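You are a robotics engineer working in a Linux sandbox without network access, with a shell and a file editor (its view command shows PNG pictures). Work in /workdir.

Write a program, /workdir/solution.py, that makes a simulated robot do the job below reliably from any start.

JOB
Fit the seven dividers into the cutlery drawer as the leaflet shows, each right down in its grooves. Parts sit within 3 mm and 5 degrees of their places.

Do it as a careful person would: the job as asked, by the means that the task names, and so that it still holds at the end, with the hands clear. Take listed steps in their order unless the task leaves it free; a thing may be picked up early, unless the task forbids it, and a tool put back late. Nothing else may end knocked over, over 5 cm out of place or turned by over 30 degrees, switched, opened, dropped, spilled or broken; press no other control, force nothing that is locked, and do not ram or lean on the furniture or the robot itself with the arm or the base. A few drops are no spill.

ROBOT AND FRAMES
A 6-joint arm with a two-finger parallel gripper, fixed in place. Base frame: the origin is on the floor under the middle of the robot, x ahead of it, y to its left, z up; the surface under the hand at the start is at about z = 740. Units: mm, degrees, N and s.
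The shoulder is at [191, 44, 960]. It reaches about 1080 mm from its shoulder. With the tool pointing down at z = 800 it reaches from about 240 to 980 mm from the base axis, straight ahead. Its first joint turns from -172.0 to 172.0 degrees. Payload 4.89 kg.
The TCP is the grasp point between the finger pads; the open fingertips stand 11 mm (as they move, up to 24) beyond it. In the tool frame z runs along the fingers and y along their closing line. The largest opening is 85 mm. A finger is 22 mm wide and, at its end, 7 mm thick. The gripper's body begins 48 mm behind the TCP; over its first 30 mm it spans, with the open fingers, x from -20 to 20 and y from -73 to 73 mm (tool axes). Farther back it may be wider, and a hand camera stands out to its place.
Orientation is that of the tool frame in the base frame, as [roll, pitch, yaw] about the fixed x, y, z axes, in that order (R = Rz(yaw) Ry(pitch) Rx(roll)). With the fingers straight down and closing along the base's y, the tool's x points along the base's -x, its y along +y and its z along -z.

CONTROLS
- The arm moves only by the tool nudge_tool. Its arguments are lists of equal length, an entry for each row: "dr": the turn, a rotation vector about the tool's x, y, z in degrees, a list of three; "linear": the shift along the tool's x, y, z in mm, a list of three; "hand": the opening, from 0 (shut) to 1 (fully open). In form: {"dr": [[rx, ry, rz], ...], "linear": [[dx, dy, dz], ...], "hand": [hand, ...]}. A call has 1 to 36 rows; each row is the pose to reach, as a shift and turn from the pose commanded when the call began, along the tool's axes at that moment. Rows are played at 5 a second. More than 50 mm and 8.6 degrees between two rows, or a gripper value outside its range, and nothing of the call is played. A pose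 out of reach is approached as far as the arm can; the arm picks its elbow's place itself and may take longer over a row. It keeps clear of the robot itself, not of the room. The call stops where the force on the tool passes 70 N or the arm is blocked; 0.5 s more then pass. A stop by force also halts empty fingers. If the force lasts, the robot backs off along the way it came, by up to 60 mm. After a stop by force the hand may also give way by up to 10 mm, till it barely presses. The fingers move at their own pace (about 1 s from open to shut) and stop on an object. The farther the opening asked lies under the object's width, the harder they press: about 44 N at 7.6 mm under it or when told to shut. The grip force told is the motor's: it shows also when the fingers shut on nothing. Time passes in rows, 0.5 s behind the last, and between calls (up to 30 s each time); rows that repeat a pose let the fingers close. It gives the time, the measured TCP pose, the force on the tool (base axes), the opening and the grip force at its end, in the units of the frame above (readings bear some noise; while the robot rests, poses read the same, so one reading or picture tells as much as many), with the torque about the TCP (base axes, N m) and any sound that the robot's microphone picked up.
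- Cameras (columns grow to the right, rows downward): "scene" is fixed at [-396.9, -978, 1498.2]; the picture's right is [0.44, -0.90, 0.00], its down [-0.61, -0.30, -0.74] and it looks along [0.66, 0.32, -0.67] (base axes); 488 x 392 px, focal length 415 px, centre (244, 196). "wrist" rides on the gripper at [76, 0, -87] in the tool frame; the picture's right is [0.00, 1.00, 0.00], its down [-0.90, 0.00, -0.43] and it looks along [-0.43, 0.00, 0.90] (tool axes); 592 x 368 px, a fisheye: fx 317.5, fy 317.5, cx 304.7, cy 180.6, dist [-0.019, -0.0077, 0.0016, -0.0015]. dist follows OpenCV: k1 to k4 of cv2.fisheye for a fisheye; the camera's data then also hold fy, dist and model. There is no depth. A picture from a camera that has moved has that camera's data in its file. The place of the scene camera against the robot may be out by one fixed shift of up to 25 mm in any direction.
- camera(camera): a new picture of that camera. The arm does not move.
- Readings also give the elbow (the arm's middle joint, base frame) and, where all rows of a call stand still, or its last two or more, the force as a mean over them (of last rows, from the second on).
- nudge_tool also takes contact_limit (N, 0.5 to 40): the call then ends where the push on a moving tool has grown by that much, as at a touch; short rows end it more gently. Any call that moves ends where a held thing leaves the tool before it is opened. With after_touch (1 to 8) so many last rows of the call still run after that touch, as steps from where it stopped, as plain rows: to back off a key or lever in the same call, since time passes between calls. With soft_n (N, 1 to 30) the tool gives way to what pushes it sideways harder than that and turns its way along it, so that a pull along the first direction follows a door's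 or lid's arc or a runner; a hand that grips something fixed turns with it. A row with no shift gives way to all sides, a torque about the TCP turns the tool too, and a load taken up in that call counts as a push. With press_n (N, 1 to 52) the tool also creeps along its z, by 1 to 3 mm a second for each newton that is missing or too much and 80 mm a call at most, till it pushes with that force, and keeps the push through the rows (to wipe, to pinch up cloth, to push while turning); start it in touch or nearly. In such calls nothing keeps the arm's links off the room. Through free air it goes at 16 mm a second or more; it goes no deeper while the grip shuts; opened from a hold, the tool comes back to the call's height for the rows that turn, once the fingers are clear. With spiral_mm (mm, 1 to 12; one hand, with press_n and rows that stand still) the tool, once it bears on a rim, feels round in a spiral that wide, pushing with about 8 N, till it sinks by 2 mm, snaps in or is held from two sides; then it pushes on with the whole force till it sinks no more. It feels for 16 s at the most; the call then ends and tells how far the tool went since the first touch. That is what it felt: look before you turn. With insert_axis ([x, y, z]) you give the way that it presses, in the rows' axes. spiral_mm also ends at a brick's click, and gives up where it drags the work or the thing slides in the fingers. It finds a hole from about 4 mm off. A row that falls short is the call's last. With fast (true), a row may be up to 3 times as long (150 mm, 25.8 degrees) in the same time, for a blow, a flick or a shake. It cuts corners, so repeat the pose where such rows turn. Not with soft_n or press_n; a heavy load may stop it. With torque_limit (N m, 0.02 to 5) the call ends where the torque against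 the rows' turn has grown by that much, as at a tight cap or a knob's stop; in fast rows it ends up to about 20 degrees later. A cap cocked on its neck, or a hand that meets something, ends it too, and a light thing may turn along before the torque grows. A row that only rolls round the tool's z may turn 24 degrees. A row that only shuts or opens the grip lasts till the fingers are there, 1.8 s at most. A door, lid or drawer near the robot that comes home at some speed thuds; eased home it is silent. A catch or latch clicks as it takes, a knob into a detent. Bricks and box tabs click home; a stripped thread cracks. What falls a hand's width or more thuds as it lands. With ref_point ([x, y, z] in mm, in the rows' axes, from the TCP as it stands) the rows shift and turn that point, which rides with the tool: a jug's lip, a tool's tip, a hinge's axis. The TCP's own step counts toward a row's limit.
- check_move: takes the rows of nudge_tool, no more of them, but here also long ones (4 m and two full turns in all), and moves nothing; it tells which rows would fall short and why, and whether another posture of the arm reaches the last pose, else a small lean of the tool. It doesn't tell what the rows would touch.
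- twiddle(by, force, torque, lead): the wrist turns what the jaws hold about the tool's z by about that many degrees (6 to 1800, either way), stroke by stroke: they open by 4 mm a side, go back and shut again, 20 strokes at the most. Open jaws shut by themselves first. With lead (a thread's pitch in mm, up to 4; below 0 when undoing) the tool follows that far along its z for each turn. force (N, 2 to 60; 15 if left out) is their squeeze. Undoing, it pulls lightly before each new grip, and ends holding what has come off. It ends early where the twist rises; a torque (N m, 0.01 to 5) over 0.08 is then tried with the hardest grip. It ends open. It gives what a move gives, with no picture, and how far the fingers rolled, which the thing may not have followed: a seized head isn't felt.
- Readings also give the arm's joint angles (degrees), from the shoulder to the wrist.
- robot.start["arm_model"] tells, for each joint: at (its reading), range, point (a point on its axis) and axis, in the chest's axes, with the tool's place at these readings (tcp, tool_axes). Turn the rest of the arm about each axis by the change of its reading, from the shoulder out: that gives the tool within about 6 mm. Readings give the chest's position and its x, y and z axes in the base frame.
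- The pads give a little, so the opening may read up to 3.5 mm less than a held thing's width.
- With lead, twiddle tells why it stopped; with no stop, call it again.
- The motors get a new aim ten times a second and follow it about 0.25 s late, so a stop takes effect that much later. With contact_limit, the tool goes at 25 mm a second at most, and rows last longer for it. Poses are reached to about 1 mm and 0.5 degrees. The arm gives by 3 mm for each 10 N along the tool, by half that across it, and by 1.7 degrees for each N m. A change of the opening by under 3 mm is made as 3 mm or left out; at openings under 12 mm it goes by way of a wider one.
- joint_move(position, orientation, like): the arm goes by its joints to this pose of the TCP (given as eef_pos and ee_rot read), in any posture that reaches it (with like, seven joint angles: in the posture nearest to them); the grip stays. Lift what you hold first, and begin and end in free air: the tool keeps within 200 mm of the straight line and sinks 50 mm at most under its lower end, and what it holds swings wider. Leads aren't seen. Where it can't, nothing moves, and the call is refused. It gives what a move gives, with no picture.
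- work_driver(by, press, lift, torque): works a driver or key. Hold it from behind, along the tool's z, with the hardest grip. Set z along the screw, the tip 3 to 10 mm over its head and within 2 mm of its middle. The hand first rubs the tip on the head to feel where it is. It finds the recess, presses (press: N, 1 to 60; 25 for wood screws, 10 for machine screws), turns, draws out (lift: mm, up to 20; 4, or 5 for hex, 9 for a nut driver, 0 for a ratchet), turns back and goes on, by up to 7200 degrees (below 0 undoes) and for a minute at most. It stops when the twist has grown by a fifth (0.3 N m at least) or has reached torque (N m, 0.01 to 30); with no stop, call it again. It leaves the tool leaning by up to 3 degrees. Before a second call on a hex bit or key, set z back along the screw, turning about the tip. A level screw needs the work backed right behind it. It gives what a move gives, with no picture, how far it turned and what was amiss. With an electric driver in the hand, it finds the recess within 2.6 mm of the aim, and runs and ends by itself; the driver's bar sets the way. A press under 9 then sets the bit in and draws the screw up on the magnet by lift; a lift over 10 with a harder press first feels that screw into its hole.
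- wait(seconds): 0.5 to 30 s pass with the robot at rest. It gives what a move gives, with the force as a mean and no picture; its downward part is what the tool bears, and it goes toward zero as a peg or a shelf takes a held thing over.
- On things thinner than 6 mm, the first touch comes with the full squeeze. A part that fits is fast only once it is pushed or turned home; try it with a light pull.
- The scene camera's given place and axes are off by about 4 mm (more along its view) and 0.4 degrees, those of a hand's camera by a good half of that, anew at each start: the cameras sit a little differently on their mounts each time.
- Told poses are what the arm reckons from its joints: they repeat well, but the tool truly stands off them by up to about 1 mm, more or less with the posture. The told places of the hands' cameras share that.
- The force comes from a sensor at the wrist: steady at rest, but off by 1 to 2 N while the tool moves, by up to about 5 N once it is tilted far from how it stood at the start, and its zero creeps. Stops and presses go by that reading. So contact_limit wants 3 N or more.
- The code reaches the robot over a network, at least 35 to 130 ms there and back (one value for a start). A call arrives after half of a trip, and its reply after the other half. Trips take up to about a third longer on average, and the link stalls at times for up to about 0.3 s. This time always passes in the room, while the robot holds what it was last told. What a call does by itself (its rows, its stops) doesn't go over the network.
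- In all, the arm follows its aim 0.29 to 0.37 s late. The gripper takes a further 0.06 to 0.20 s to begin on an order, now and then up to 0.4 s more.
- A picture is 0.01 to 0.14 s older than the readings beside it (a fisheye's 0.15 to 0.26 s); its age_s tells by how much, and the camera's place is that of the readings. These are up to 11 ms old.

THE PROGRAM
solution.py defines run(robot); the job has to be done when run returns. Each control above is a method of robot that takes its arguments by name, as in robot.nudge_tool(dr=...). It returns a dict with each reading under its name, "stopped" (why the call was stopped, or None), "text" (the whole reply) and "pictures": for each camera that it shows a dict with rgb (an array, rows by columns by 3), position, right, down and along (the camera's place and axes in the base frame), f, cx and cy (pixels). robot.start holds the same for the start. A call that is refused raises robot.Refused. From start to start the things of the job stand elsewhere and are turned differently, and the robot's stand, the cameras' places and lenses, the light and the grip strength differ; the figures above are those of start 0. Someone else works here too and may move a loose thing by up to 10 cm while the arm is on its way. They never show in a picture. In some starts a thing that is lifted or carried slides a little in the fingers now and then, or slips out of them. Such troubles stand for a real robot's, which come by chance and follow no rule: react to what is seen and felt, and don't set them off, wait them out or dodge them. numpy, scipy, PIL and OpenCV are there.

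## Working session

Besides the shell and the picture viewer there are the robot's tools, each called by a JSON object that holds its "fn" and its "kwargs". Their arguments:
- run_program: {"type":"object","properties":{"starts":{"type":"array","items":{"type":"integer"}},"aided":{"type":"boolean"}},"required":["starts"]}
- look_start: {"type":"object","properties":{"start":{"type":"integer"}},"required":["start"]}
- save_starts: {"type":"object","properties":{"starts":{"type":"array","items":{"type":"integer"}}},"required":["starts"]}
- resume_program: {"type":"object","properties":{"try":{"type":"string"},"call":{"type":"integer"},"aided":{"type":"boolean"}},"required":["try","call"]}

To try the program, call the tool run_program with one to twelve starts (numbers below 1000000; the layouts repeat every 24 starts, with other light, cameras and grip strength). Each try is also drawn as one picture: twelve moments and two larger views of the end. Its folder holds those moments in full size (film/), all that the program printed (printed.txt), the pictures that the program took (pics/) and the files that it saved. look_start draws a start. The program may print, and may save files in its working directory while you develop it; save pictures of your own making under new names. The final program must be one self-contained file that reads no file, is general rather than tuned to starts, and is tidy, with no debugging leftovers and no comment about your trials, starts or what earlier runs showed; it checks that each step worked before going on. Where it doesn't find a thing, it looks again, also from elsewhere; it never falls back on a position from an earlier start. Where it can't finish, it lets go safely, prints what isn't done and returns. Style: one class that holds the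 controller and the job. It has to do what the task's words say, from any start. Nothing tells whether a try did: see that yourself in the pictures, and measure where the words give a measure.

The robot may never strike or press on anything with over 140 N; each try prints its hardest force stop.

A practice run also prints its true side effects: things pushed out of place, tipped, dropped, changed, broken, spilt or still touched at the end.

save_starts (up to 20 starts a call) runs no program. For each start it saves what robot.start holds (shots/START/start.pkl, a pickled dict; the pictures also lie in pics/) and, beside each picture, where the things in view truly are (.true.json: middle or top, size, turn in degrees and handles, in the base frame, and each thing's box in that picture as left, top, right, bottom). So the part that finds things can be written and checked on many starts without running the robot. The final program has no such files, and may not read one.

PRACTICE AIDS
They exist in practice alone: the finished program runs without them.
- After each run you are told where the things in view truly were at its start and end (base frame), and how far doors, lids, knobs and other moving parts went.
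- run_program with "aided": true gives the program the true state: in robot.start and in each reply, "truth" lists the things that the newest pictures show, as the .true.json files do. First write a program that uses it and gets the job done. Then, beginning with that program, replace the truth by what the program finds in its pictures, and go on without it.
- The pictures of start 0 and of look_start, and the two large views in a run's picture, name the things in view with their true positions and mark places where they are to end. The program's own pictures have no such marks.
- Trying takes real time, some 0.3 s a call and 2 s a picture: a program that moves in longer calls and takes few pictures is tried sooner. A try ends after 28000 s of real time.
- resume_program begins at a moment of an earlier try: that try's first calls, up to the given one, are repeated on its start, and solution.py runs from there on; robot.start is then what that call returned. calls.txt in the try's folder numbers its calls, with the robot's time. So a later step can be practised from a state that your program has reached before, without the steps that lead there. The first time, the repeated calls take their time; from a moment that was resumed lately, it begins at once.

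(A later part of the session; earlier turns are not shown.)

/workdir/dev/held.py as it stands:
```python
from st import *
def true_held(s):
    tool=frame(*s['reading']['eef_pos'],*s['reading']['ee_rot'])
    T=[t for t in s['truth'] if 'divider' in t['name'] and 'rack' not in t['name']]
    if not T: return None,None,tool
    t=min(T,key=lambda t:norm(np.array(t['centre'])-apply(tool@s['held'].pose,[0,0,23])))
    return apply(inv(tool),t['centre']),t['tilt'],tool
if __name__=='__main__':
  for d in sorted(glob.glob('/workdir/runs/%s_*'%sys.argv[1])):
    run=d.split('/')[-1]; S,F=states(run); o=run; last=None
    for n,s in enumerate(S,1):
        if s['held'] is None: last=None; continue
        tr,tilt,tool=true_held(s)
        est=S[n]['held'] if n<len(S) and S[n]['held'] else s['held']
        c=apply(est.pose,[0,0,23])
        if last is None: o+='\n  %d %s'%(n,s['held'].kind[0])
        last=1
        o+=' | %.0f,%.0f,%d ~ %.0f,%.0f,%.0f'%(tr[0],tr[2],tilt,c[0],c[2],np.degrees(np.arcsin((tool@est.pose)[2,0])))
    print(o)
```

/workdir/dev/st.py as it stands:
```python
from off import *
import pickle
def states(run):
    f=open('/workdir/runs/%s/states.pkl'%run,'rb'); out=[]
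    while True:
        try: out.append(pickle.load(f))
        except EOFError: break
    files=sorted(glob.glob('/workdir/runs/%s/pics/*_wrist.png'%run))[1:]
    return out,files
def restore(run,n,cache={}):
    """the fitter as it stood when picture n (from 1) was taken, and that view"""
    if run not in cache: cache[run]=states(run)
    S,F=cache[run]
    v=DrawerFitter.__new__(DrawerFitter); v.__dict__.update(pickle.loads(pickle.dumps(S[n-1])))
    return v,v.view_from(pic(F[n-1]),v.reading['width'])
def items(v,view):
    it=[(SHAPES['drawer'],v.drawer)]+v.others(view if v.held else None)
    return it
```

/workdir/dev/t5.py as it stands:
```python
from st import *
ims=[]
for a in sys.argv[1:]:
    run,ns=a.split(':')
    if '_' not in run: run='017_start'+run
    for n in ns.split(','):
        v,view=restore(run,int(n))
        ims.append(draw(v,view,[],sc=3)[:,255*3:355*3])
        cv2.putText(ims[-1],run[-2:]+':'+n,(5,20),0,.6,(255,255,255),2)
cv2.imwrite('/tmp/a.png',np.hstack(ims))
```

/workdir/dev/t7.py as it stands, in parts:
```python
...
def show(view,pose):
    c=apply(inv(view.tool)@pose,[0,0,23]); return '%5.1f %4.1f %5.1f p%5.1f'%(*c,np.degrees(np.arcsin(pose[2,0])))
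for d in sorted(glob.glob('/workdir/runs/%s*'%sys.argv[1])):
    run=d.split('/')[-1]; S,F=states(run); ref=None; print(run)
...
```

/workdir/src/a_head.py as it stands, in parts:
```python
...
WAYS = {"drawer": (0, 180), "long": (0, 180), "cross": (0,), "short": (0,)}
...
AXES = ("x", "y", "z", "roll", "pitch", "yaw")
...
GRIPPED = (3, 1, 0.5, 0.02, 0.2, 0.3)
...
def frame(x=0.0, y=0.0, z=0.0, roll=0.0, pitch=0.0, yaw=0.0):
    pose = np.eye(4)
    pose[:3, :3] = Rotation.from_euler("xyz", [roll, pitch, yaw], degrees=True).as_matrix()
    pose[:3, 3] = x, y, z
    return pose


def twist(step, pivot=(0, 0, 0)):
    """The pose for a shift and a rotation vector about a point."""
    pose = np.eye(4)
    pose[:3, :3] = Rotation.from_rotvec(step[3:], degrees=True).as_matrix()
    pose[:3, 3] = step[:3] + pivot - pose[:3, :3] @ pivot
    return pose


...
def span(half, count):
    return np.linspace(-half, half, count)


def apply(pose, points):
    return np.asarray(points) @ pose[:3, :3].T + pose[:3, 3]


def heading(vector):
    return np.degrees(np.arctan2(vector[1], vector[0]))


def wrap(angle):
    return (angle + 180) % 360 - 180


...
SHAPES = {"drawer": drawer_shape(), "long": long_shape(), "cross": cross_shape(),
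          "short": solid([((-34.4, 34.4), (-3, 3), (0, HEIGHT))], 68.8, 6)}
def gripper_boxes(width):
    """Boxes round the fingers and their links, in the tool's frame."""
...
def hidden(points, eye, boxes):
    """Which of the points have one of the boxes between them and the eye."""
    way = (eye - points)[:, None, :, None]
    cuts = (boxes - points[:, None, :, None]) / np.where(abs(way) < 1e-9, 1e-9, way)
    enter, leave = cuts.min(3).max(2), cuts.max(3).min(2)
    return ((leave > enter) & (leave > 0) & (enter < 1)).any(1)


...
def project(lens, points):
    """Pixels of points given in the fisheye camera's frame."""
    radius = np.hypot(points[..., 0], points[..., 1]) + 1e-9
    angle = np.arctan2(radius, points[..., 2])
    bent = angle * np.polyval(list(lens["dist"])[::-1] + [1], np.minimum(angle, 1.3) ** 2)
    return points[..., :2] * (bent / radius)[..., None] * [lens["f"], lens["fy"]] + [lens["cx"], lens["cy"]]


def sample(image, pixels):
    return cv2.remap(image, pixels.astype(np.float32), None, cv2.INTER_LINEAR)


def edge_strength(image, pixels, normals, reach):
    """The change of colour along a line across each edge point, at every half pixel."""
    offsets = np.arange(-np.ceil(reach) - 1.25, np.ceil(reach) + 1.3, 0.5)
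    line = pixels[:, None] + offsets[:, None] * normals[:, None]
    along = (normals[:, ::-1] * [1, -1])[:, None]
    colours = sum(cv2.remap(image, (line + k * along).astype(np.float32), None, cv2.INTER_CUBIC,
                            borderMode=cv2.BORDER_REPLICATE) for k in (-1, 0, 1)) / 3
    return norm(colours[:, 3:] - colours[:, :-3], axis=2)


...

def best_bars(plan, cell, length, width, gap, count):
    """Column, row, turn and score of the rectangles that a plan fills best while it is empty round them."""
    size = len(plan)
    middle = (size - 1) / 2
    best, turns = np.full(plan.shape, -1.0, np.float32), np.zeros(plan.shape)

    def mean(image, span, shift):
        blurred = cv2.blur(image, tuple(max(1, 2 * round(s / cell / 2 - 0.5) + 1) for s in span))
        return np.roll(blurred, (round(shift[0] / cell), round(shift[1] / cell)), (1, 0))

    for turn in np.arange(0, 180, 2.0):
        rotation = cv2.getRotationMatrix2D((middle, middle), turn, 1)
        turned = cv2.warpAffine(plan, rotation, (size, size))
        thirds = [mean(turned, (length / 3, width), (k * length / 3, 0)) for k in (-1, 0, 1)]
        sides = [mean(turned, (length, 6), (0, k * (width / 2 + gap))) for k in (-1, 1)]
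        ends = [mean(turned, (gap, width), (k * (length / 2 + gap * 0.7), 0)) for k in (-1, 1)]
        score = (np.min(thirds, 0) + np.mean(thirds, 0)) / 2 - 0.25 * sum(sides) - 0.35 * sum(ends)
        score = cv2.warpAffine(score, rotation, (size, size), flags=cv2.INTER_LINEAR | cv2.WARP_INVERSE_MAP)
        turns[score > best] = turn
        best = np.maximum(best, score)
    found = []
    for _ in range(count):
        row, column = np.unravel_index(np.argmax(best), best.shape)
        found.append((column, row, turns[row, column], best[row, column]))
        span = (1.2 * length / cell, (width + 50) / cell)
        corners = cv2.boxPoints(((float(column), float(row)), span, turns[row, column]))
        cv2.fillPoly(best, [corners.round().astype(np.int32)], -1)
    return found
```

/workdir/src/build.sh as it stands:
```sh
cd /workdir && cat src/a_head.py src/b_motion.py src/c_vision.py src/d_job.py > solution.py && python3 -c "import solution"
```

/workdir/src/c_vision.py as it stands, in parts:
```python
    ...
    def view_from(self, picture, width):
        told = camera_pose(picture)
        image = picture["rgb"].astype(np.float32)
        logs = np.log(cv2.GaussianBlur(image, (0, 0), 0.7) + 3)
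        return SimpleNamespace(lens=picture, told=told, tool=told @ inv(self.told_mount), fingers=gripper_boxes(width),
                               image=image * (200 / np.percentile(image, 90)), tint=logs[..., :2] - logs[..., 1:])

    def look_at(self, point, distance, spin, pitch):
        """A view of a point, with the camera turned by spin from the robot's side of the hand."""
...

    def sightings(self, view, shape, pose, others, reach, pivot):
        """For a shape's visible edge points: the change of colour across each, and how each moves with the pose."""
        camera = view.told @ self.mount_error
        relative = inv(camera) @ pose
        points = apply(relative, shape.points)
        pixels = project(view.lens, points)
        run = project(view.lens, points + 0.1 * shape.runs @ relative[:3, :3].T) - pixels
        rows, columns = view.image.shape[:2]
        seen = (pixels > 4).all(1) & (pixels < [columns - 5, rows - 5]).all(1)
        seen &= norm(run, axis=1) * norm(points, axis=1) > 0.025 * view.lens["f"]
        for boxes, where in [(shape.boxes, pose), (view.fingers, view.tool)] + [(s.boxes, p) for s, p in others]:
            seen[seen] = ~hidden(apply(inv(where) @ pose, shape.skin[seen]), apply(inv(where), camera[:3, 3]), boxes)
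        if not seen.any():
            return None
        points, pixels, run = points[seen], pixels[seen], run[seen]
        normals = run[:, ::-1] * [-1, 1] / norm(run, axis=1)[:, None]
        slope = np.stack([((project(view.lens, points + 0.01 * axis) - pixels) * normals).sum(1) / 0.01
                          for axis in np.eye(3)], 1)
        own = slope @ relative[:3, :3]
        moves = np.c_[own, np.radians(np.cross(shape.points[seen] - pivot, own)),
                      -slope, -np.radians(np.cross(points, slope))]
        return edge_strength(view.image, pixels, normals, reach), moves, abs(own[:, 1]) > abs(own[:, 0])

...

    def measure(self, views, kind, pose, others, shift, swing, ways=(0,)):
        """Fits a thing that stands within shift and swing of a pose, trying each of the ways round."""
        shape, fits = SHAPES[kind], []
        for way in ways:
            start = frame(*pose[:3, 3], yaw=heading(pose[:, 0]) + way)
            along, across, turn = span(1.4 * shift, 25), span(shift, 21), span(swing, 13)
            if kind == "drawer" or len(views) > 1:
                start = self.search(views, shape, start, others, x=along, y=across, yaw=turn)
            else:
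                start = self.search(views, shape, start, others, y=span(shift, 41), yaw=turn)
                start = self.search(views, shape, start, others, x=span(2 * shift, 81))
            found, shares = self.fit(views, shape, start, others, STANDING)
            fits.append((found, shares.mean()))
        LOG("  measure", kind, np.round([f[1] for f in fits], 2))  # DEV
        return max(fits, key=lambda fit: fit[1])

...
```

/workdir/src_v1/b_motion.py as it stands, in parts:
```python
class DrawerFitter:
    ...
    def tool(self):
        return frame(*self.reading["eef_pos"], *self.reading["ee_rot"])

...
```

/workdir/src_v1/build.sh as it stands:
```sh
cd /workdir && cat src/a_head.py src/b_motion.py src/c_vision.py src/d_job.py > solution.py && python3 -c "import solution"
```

```bash
cd /workdir && python3 - <<'E'
p='src/a_head.py'; s=open(p).read()
a=s.index("def edge_strength("); b=s.index("def best_bars(")
s=s[:a]+'''def edge_votes(image):
    """Eight pictures, one under the other, of how well an edge shows across each of eight directions."""
    smooth = cv2.GaussianBlur(image, (0, 0), 0.8)
    across, down = (cv2.Sobel(smooth, -1, *order, scale=0.125) for order in ((1, 0), (0, 1)))
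    squares = [((np.cos(a) * across + np.sin(a) * down) ** 2).sum(2, np.float32) for a in np.arange(8) * np.pi / 8]
    votes = [square / (square + 7 ** 2) for square in squares]
    return np.vstack([vote - cv2.blur(vote, (13, 13)) for vote in votes])


def nearest_edges(image, pixels, normals, reach):
    """Offset and strength of the clearest change of colour near each point, along its normal."""
    offsets = np.arange(-np.ceil(reach) - 2.25, np.ceil(reach) + 2.3, 0.5)
    line = pixels[:, None] + offsets[:, None] * normals[:, None]
    along = (normals[:, ::-1] * [1, -1])[:, None]
    colours = sum(cv2.remap(image, (line + k * along).astype(np.float32), None, cv2.INTER_CUBIC,
                            borderMode=cv2.BORDER_REPLICATE) for k in (-1, 0, 1)) / 3
    strength, offsets = norm(colours[:, 3:] - colours[:, :-3], axis=2), offsets[1:-4] + 0.75
    before, here, after = strength[:, :-2], strength[:, 1:-1], strength[:, 2:]
    peaks = here * ((here > before) & (here >= after))
    pick = np.arange(len(peaks)), np.argmax(peaks * np.exp(-(offsets / reach) ** 2), axis=1)
    fraction = 0.5 * (before - after)[pick] / np.minimum((before - 2 * here + after)[pick], -1e-6)
    return offsets[pick[1]] + 0.5 * np.clip(fraction, -1, 1), peaks[pick]


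'''+s[b:]
open(p,'w').write(s)
p='src/c_vision.py'; s=open(p).read()
s=s.replace('''        image = picture["rgb"].astype(np.float32)
        logs = np.log(cv2.GaussianBlur(image, (0, 0), 0.7) + 3)
        return SimpleNamespace(lens=picture, told=told, tool=told @ inv(self.told_mount), fingers=gripper_boxes(width),
                               image=image * (200 / np.percentile(image, 90)), tint=logs[..., :2] - logs[..., 1:])
''','''        image = picture["rgb"].astype(np.float32)
        logs = np.log(cv2.GaussianBlur(image, (0, 0), 0.7) + 3)
        image *= 200 / np.percentile(image, 90)
        return SimpleNamespace(lens=picture, told=told, tool=told @ inv(self.told_mount), fingers=gripper_boxes(width),
                               image=image, votes=edge_votes(image), tint=logs[..., :2] - logs[..., 1:])
''')
a=s.index("    def sightings("); b=s.index("    def measure(")
s=s[:a]+'''    def edges(self, view, shape, pose, others):
        """A shape's visible edge points, with their pixels, their normals there and how far each moves with it."""
        camera = view.told @ self.mount_error
        relative = inv(camera) @ pose
        points = apply(relative, shape.points)
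        pixels = project(view.lens, points)
        run = project(view.lens, points + 0.1 * shape.runs @ relative[:3, :3].T) - pixels
        rows, columns = view.image.shape[:2]
        seen = (pixels > 4).all(1) & (pixels < [columns - 5, rows - 5]).all(1)
        seen &= norm(run, axis=1) * norm(points, axis=1) > 0.025 * view.lens["f"]
        for boxes, where in [(shape.boxes, pose), (view.fingers, view.tool)] + [(s.boxes, p) for s, p in others]:
            seen[seen] = ~hidden(apply(inv(where) @ pose, shape.skin[seen]), apply(inv(where), camera[:3, 3]), boxes)
        points, pixels, run = points[seen], pixels[seen], run[seen]
        normals = run[:, ::-1] * [-1, 1] / norm(run, axis=1)[:, None]
        slope = np.stack([((project(view.lens, points + 0.01 * axis) - pixels) * normals).sum(1) / 0.01
                          for axis in np.eye(3)], 1)
        own = slope @ relative[:3, :3]
        return SimpleNamespace(view=view, relative=relative, points=shape.points[seen], pixels=pixels, normals=normals,
                               own=own, mount=-np.c_[slope, np.radians(np.cross(points, slope))],
                               flank=abs(own[:, 1]) > abs(own[:, 0]))

    def search(self, views, shape, pose, others, pivot=(0, 0, 0), flanks=0.5, doubt=0.0, **steps):
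        """The pose that most edges vote for, on a grid of steps along the named axes of this one.

        Flanks have the given part of the say, and ends and grooves the rest. Each axis that moves costs doubt.
        """
        grid = np.array(list(product(*(np.atleast_1d(steps.get(axis, 0)) for axis in AXES))), float)
        turns = Rotation.from_rotvec(grid[:, 3:], degrees=True).as_matrix()
        shifts = grid[:, :3] + pivot - turns @ pivot
        sightings = [self.edges(view, shape, pose, others) for view in views]
        totals = np.bincount(np.concatenate([seen.flank for seen in sightings]), minlength=2)
        scores = -doubt * np.tanh(abs(grid) / 2).sum(1)
        for seen in sightings:
            weights = (np.array([1 - flanks, flanks]) / (totals + 1))[seen.flank.astype(int)]
            every = np.maximum(1, totals // 250)[seen.flank.astype(int)]
            use = (np.arange(len(weights)) % every == 0) & (weights > 0)
            band = np.round(np.arctan2(*seen.normals[use].T[::-1]) * 8 / np.pi) % 8 * len(seen.view.image)
            for part in np.array_split(np.arange(len(grid)), len(grid) // 1000 + 1) if use.any() else ():
                points = seen.points[use] @ turns[part].transpose(0, 2, 1) + shifts[part, None]
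                pixels = project(seen.view.lens, apply(seen.relative, points).astype(np.float32))
                pixels[..., 1] = np.clip(pixels[..., 1], 0, len(seen.view.image) - 1) + band
                scores[part] += sample(seen.view.votes, pixels) @ (weights * every)[use]
        self.gain = scores.max() - scores[np.argmin(norm(grid, axis=1))], scores.max()  # DEV
        return pose @ twist(grid[np.argmax(scores)], pivot)

    def fit(self, views, shape, pose, others, spread, pivot=(0, 0, 0), mount=(1e-6,) * 6, reaches=(3, 2, 1.5, 1.5)):
        """Draws a shape's edges onto the pictures'. Returns the pose and the shares found of flanks and of ends."""
        spread = np.r_[spread, mount]
        moved = np.zeros(12)
        for reach in reaches:
            rows = [np.column_stack([*nearest_edges(seen.view.image, seen.pixels, seen.normals, reach), seen.flank,
                                     seen.own, np.radians(np.cross(seen.points - pivot, seen.own)), seen.mount])
                    for seen in (self.edges(view, shape, pose, others) for view in views) if len(seen.points)]
            if not rows:
                return pose, np.zeros(2)
            rows = np.vstack(rows)
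            offset, strength, flank, moves = rows[:, 0], rows[:, 1], rows[:, 2] > 0, rows[:, 3:]
            if shape.thickness < 20 and len(views) == 1:
                moves[np.ix_(flank, [0, 2, 4])] = 0
            step = np.zeros(12)
            for _ in range(5):
                miss = offset - moves @ step
                weight = np.clip((strength - 4) / 30, 0, 1) / (1 + (3 * miss / reach) ** 2) ** 2
                step = np.linalg.solve(moves.T @ (moves * weight[:, None]) + np.diag(spread ** -2.0),
                                       moves.T @ (weight * offset) - moved / spread ** 2)
            moved += step
            pose = pose @ twist(step[:6], pivot)
            self.mount_error = self.mount_error @ twist(step[6:])
        found = (abs(miss) < 0.9) & (strength > 8)
        return pose, np.array([found[group].sum() / (group.sum() + 1) for group in (flank, ~flank)])

'''+s[b:]
s=s.replace("start = self.search(views, shape, start, others, y=span(shift, 41), yaw=turn)","start = self.search(views, shape, start, others, flanks=1, y=span(shift, 41), yaw=turn)")
s=s.replace("start = self.search(views, shape, start, others, x=span(2 * shift, 81))","start = self.search(views, shape, start, others, flanks=0, x=span(2 * shift, 81))")
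open(p,'w').write(s)
E
sh src/build.sh; cd dev; cat > t8.py <<'E'
from st import *
from held import true_held
import pickle
def gripped(v,view,pose):
    shape=SHAPES[v.held.kind]; pivot=apply(inv(inv(view.tool)@pose),[0,0,8])
    pose=v.search([view],shape,pose,[],flanks=1,y=span(3.5,29))
    pose=v.search([view],shape,pose,[],flanks=0,x=span(10,81))
    return v.fit([view],shape,pose,[],GRIPPED,pivot)
def later(v,view,pose,flanks=.4,doubt=.04):
    shape=SHAPES[v.held.kind]; pivot=apply(inv(inv(view.tool)@pose),[0,0,8])
    pose=v.search([view],shape,pose,[],pivot,flanks=1,y=span(1,11))
    slid=v.search([view],shape,pose,[],pivot,flanks=flanks,doubt=doubt,z=np.arange(-16,3.1,1/3),pitch=span(10,61))
    return v.fit([view],shape,slid,[],(.3,.5,.5,.02,.5,.3),pivot,reaches=(1.5,1.5))
def show(view,pose):
    c=apply(inv(view.tool)@pose,[0,0,23]); return '%5.1f %4.1f %5.1f p%5.1f'%(*c,np.degrees(np.arcsin(pose[2,0])))
def cases(pattern):
  for d in sorted(glob.glob('/workdir/runs/%s*'%pattern)):
    run=d.split('/')[-1]; S,F=states(run); ref=None
    for n,s in enumerate(S,1):
        if s['held'] is None: ref=None; continue
        if ref is not None:
            k+=1
            if k>5: continue
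        v,view=restore(run,n); tr,tilt,tool=true_held(s)
        if ref is None:
            p,sh=gripped(v,view,view.tool@v.held.pose); ref=inv(view.tool)@p; k=0; tr0=tr
        else: yield run,n,v,view,ref,tr-tr0,tilt
if __name__=='__main__':
  t0=time.time();N=0
  for run,n,v,view,ref,d,tilt in cases(sys.argv[1]):
    p,sh=later(v,view,view.tool@ref); N+=1
    e=apply(inv(view.tool)@p,[0,0,23])-apply(ref,[0,0,23]); pitch=np.degrees(np.arcsin(p[2,0]))
    if abs(e[2]-d[2])>1.3 or abs(abs(pitch)-tilt)>.9 or abs(d[2])>2 or tilt>2 or sh.min()<.5: print(run,n,v.held.kind,'true dx dz tilt',d[[0,2]].round(1),tilt,'est',e[[0,2]].round(1),round(pitch,1),sh,np.round(v.gain,2))
  print(N,time.time()-t0)
E
python3 t8.py 017
```

```text
017_start28 24 long true dx dz tilt [-0.2  0.5] 7 est [-0.  -0.1] -7.0 [0.74 0.96] [0.   0.46]
017_start28 25 long true dx dz tilt [0.6 0.1] 7 est [-0.  -0.1] -7.1 [0.76 0.91] [0.   0.47]
017_start29 19 long true dx dz tilt [-1.  -2.2] 7 est [ 0.9 -0.8] -5.6 [0.55 0.42] [0.02 0.21]
017_start29 20 long true dx dz tilt [-1.2 -1.9] 2 est [ 0.9 -0.6] 3.8 [0.62 0.45] [0.02 0.21]
017_start29 32 cross true dx dz tilt [-0.4  0.1] 0 est [0.5 2.5] 2.1 [0.81 0.67] [0.15 0.31]
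017_start29 40 short true dx dz tilt [-0.6 -0.5] 8 est [0.  0.7] 3.0 [0.78 0.69] [0.03 0.22]
017_start29 41 short true dx dz tilt [-0.4 -0.4] 8 est [0.1 0.6] 3.1 [0.79 0.92] [0.01 0.32]
017_start30 32 short true dx dz tilt [0.  0.5] 0 est [ 0.2 -0.3] 1.0 [0.75 0.92] [0.02 0.44]
017_start30 42 short true dx dz tilt [0.6 0. ] 0 est [ 0.1 -0.4] 1.0 [0.78 0.85] [0.03 0.35]
017_start31 17 long true dx dz tilt [-0.1  6.1] 0 est [-0.3  1. ] 0.3 [0.46 0.48] [0.04 0.32]
017_start31 18 long true dx dz tilt [0.2 5.8] 3 est [-0.3  1.3] -2.4 [0.54 0.48] [0.04 0.32]
017_start31 32 short true dx dz tilt [-0.2 -0.2] 1 est [ 0.1 -0.4] -0.1 [0.86 0.92] [0.05 0.46]
017_start32 32 short true dx dz tilt [ 0.  -0.6] 1 est [0.2 0.8] 0.0 [0.83 0.62] [0.03 0.38]
017_start32 41 short true dx dz tilt [ 0.3 -0. ] 0 est [ 0.3 -0.6] 1.0 [0.84 0.83] [0.03 0.27]
017_start32 43 short true dx dz tilt [0.1 0.2] 1 est [ 0.2 -0.6] 0.0 [0.82 0.92] [0.07 0.34]
017_start32 46 short true dx dz tilt [-0.4  0.6] 0 est [ 0.2 -0.6] 1.0 [0.87 0.92] [0.04 0.33]
017_start32 48 short true dx dz tilt [-0.5  0. ] 1 est [ 0.2 -0.8] 0.0 [0.89 0.75] [0.02 0.29]
017_start33 17 long true dx dz tilt [0.6 2.9] 1 est [-0.  3.] 1.1 [0.72 0.84] [0.25 0.42]
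017_start33 18 long true dx dz tilt [1.  3.1] 1 est [-0.  3.] 1.1 [0.79 0.84] [0.25 0.44]
017_start33 19 long true dx dz tilt [0.1 3. ] 3 est [-0.7  4. ] 3.5 [0.69 0.52] [0.06 0.33]
017_start33 20 long true dx dz tilt [0.1 3.3] 1 est [-0.7  3.9] 1.9 [0.71 0.65] [0.06 0.34]
017_start34 26 cross true dx dz tilt [-0.6 -0.4] 0 est [0.4 3.5] -1.9 [0.76 0.89] [0.08 0.34]
017_start35 26 cross true dx dz tilt [ 0.2 -0.4] 0 est [0.7 3.3] 2.5 [0.88 0.89] [0.03 0.37]
017_start35 31 short true dx dz tilt [-0.   0.2] 0 est [ 0.2 -1.3] 0.8 [0.97 0.69] [0.04 0.37]
017_start35 32 short true dx dz tilt [0.2 0.2] 0 est [ 0.1 -1. ] 0.9 [0.77 0.77] [0.07 0.45]
017_start35 33 short true dx dz tilt [-0.1  0.1] 0 est [ 0.2 -0.9] 1.3 [0.71 0.92] [0.04 0.43]
017_start35 36 short true dx dz tilt [-0.1 -0.6] 0 est [ 0.2 -0.7] 1.2 [0.74 0.85] [0.1  0.37]
017_start35 37 short true dx dz tilt [-0.3 -0.6] 0 est [ 0.1 -0.5] 0.9 [0.92 0.92] [0.08 0.45]
017_start35 43 short true dx dz tilt [ 0.4 -0.4] 1 est [0.1 0.3] -0.0 [0.7  0.62] [0.07 0.39]
017_start35 46 short true dx dz tilt [ 0.  -0.5] 0 est [ 0.3 -0.8] 1.2 [0.69 0.69] [0.01 0.33]
017_start35 47 short true dx dz tilt [-0.1 -0.1] 1 est [ 0.2 -0.7] 2.2 [0.76 0.92] [0.07 0.41]
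017_start35 48 short true dx dz tilt [-0.1 -0.5] 1 est [ 0.3 -0.7] 2.3 [0.81 0.92] [0.05 0.35]
125 10.782078742980957
```

```bash
cd /workdir/dev; python3 t5.py 31:16,17 29:31,32 34:25,26 35:26
```

```text
(no output)
```

View /tmp/a.png

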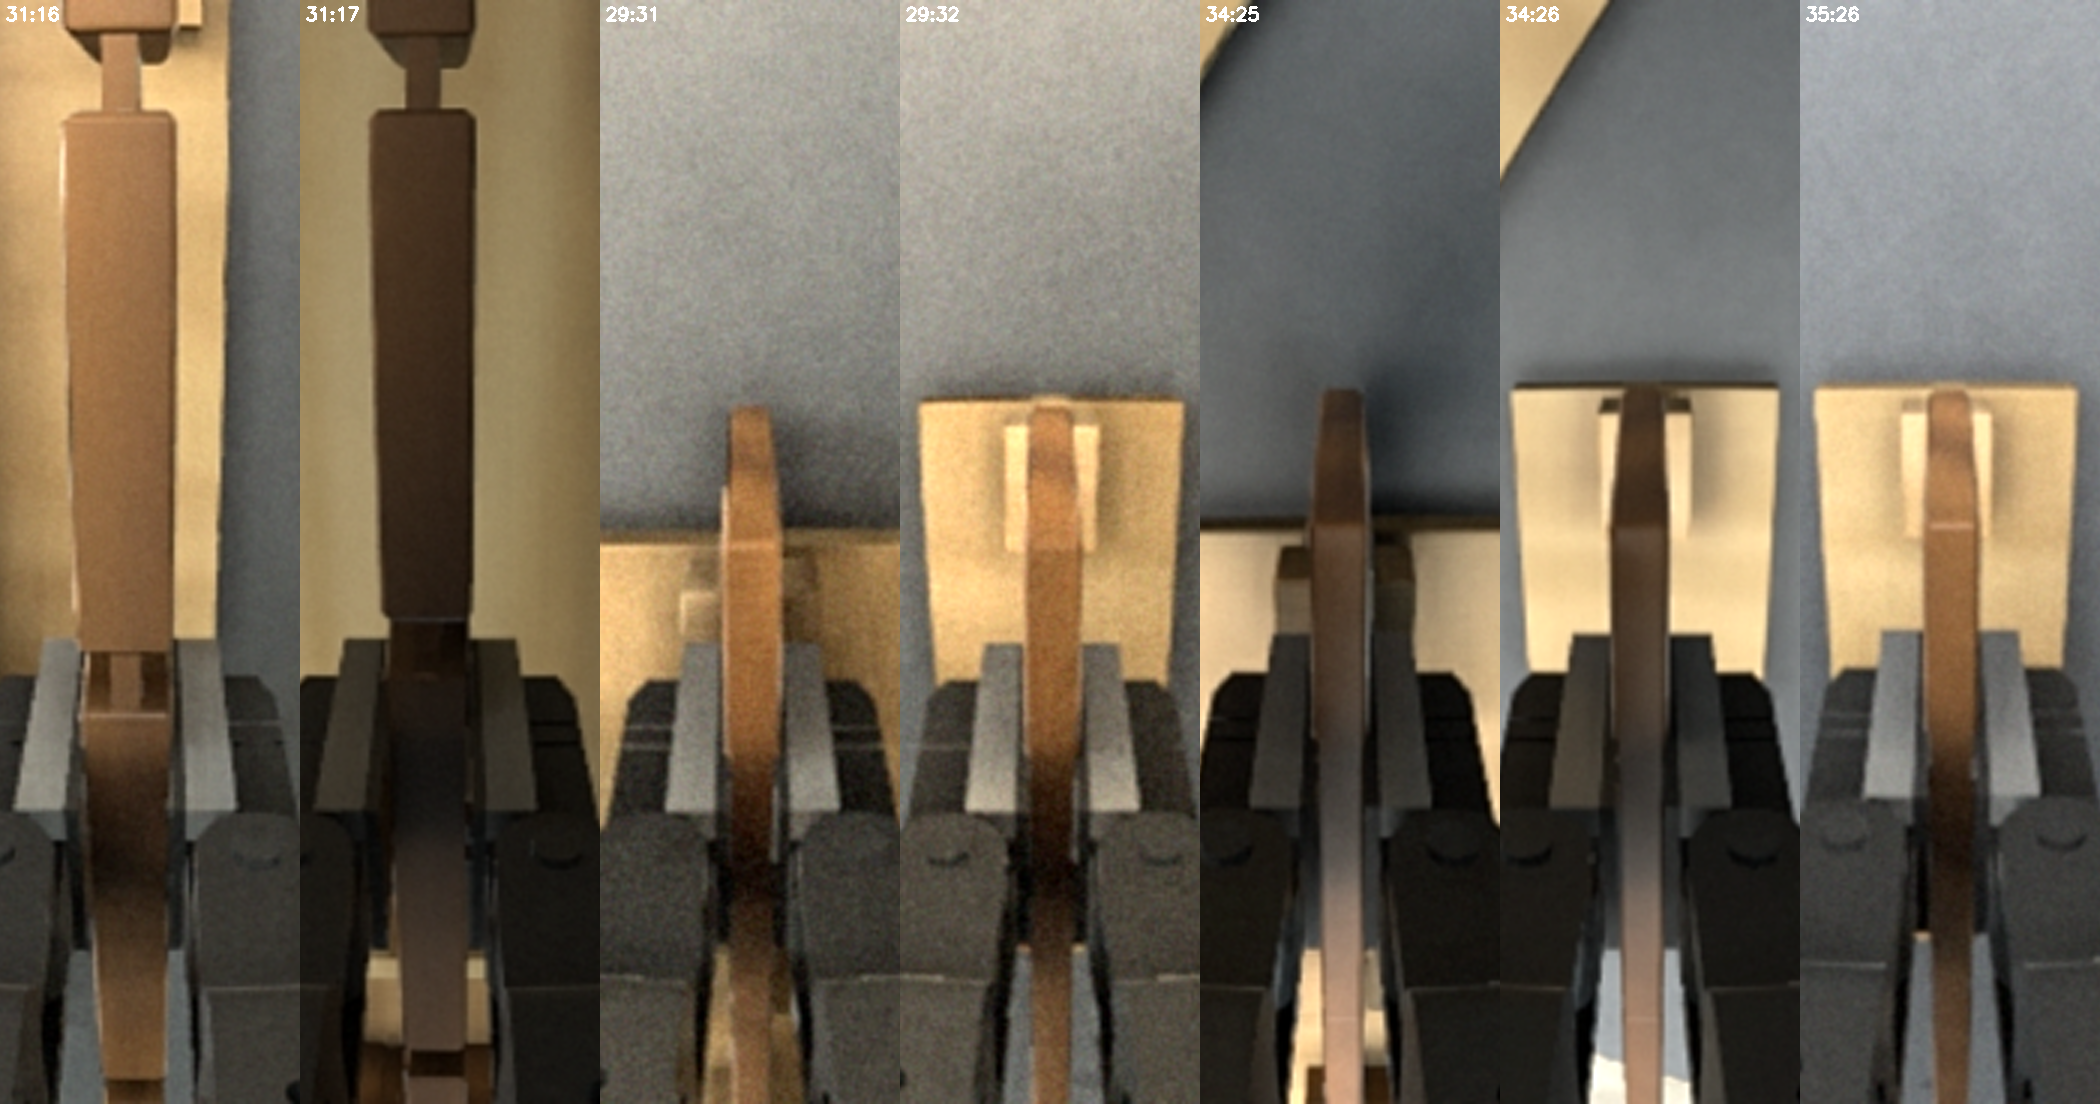

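```bash
cd /workdir && python3 - <<'E'
p='src/a_head.py'; s=open(p).read()
a=s.index("def edge_votes("); b=s.index("def nearest_edges(")
s=s[:a]+'''def edge_votes(image):
    """Eight pictures, one under the other, of how well an edge shows across each of eight directions."""
    column, row = np.meshgrid(*[np.arange(-4, 5)] * 2)
    votes = []
    for angle in np.arange(8) * np.pi / 8:
        across, along = np.cos(angle) * column + np.sin(angle) * row, np.cos(angle) * row - np.sin(angle) * column
        kernel = across * np.exp(-across ** 2 / 1.6 - along ** 2 / 6)
        change = (cv2.filter2D(image, -1, kernel / (kernel * across).sum()) ** 2).sum(2)
        vote = change / (change + KV ** 2)
        votes.append(vote - cv2.blur(vote, (13, 13)))
    return np.vstack(votes)


KV = 6
'''+s[b:]
open(p,'w').write(s)
p='src/c_vision.py'; s=open(p).read()
s=s.replace('''        image *= 200 / np.percentile(image, 90)
''','''        image *= 200 / np.percentile(image, 90)
        image = 28 * np.sqrt(image + 30)
''')
open(p,'w').write(s)
E
sh src/build.sh; cd dev; cat > t9.py <<'E'
from t8 import *
def later(v,view,pose,flanks,doubt,xs):
    shape=SHAPES[v.held.kind]; pivot=apply(inv(inv(view.tool)@pose),[0,0,17])
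    pose=v.search([view],shape,pose,[],pivot,flanks=1,y=span(1,11))
    slid=v.search([view],shape,pose,[],pivot,flanks=flanks,doubt=doubt,z=np.arange(-20,2.1,1/3),x=xs,pitch=span(.8,5))
    return v.fit([view],shape,slid,[],(.3,.5,.5,.02,.4,.3),pivot,reaches=(1.5,1.5))
C=[c for c in cases('017') if not (c[0][-2:]=='28' and c[1]>23 or c[0][-2:]=='29' and c[1] in(19,20,40,41) or c[0][-2:]=='33' and c[1]>18)]
for kv in (4,7):
  solution.KV=kv
  for c in C: c[3].votes=edge_votes(c[3].image)
  for flanks,doubt,xs in ((.3,.04,span(.6,5)),(.5,.04,span(.6,5)),(.3,.04,0)):
    bad=[];E=[];SH=[]
    for run,n,v,view,ref,d,tilt in C:
      for up in (0,3,8):
        p,sh=later(v,view,view.tool@ref@frame(z=up),flanks,doubt,xs)
        e=apply(inv(view.tool)@p,[0,0,23])-apply(ref,[0,0,23]); true=d[2] if d[2]>2 else 0
        E.append(e[2]-true); SH.append(sh[1])
        if abs(e[2]-true)>1.5: bad.append('%s:%d%s/%d:%.1f'%(run[-2:],n,v.held.kind[0],up,e[2]-true))
    print(kv,flanks,doubt,np.size(xs),'sd',np.std(np.clip(E,-2,2)).round(2),'share',np.percentile(SH,[1,5,50]),len(bad),bad[:12])
E
python3 t9.py
```

```text
4 0.3 0.04 5 sd 0.69 share [0.32 0.46 0.78] 41 ['28:17l/3:-1.6', '28:21l/3:-1.7', '29:32c/3:-2.5', '29:32c/8:-1.9', '29:33c/3:-3.9', '29:34c/3:-2.9', '29:34c/8:-2.0', '30:16l/3:-1.6', '30:16l/8:-1.6', '30:17l/3:-1.5', '30:17l/8:-1.5', '30:18l/3:-1.5']
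4 0.5 0.04 5 sd 0.7 share [0.32 0.46 0.78] 42 ['28:17l/3:-1.6', '28:18l/3:-1.7', '29:32c/3:-2.5', '29:32c/8:-1.9', '29:33c/3:-2.9', '29:34c/3:-2.9', '29:34c/8:-2.0', '30:16l/3:-1.6', '30:16l/8:-1.6', '30:17l/3:-1.5', '30:17l/8:-1.5', '30:18l/3:-1.5']
4 0.3 0.04 1 sd 0.66 share [0.32 0.47 0.79] 38 ['28:16l/3:-1.6', '28:17l/3:-1.5', '28:17l/8:-1.6', '28:18l/3:-1.5', '29:32c/3:-1.9', '29:32c/8:-1.9', '29:34c/0:-1.6', '29:34c/3:-2.0', '29:34c/8:-2.0', '30:16l/3:-1.6', '30:16l/8:-1.6', '30:17l/3:-1.5']
7 0.3 0.04 5 sd 0.6 share [0.44 0.56 0.84] 23 ['29:32c/3:-2.5', '29:32c/8:-2.5', '29:34c/3:-2.9', '29:34c/8:-1.6', '30:26c/3:-2.8', '30:27c/3:-2.8', '30:28c/3:-2.9', '31:26c/3:-3.0', '31:26c/8:-2.4', '31:27c/3:-2.9', '31:27c/8:-2.3', '31:28c/3:-2.9']
7 0.5 0.04 5 sd 0.63 share [0.44 0.55 0.81] 26 ['29:32c/3:-2.5', '29:32c/8:-2.5', '29:34c/3:-2.9', '29:34c/8:-2.0', '30:26c/3:-2.8', '30:27c/3:-2.8', '30:28c/3:-2.9', '30:28c/8:-1.6', '30:42s/3:-2.9', '31:26c/3:-3.0', '31:26c/8:-2.4', '31:27c/3:-2.9']
7 0.3 0.04 1 sd 0.57 share [0.32 0.54 0.85] 24 ['28:17l/3:-1.5', '28:17l/8:-1.6', '29:32c/3:-1.9', '29:34c/3:-2.0', '29:34c/8:-1.6', '30:17l/3:-1.5', '30:17l/8:-1.5', '30:18l/3:-1.5', '30:18l/8:-1.5', '31:26c/0:-1.6', '31:26c/3:-1.6', '31:26c/8:-1.7']
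```

```bash
cd /workdir/dev; sed -i 's/for kv in (4,7)/for kv in (6,9)/; s/((.3,.04,span(.6,5)),(.5,.04,span(.6,5)),(.3,.04,0))/((.3,.03,span(.6,5)),)/; s/if abs(e\[2\]-true)>1.5/if abs(e[2]-true)>3.2/' t9.py; python3 t9.py; cat > t10.py <<'E'
from st import *
# pre-grasp measurement against truth
rng=np.random.default_rng(0); E=[]; t0=time.time()
for d in sorted(glob.glob('/workdir/runs/%s*'%sys.argv[1])):
    run=d.split('/')[-1]; S,F=states(run); o=run
    for n,s in enumerate(S[:-1],1):
        if s['held'] is not None or S[n]['held'] is None: continue
        v,view=restore(run,n); kind=S[n]['held'].kind
        v2,view2=restore(run,n+1)
        c=apply(view2.tool@v2.held.pose,[0,0,23])
        k,pose=min(v.loose,key=lambda kp:norm(kp[1][:2,3]-c[:2]))
        t=min([t for t in s['truth'] if kind in t['name']],key=lambda t:norm(np.array(t['centre'])-c))
        R=[]
        for j in range(3):
            st=pose@frame(*(rng.uniform(-2,2,2)*(j>0)),yaw=rng.uniform(-1,1)*(j>0)*100/SHAPES[kind].length)
            p,sh=v.measure([view],kind,st,[(SHAPES[a],b) for a,b in v.loose if b is not pose],8,1+300/SHAPES[kind].length,WAYS[kind])
            R.append([*apply(inv(p),t['centre'])[:2],wrap(2*(heading(p[:,0])-t['yaw']-90*(kind!='long')))/2,sh,abs(wrap(heading(p[:,0])-t['yaw']))>90 if kind=='long' else 0])
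        R=np.array(R); E.append(R[0])
        if np.ptp(R,axis=0)[:3].max()>.6 or abs(R[:,:3]).max()>2.2 or R[:,3].min()<.55 or R[:,4].any(): print(run,n,kind,R.round(1).tolist())
E=np.array(E); print(len(E),E.mean(0),E.std(0),time.time()-t0)
E
python3 t10.py 017
```

```text
6 0.3 0.03 5 sd 0.63 share [0.44 0.55 0.83] 0 []
9 0.3 0.03 5 sd 0.57 share [0.46 0.61 0.85] 0 []
017_start28 14 long [[1.6, -1.1, -0.2, 0.8, 0.0], [1.6, -0.4, -0.0, 0.9, 0.0], [1.6, -1.1, -0.2, 0.8, 0.0]]
017_start29 30 cross [[2.4, -0.3, 0.3, 0.9, 0.0], [2.4, -0.3, 0.3, 0.9, 0.0], [2.4, -0.3, 0.3, 0.9, 0.0]]
017_start30 34 short [[-0.4, 0.0, -0.4, 0.9, 0.0], [-0.4, 0.2, 0.4, 0.8, 0.0], [-0.4, 0.2, 0.4, 0.8, 0.0]]
40 [-0.13 -0.03  0.02  0.85  0.  ] [1.1  0.83 0.48 0.05 0.  ] 7.893305540084839
```

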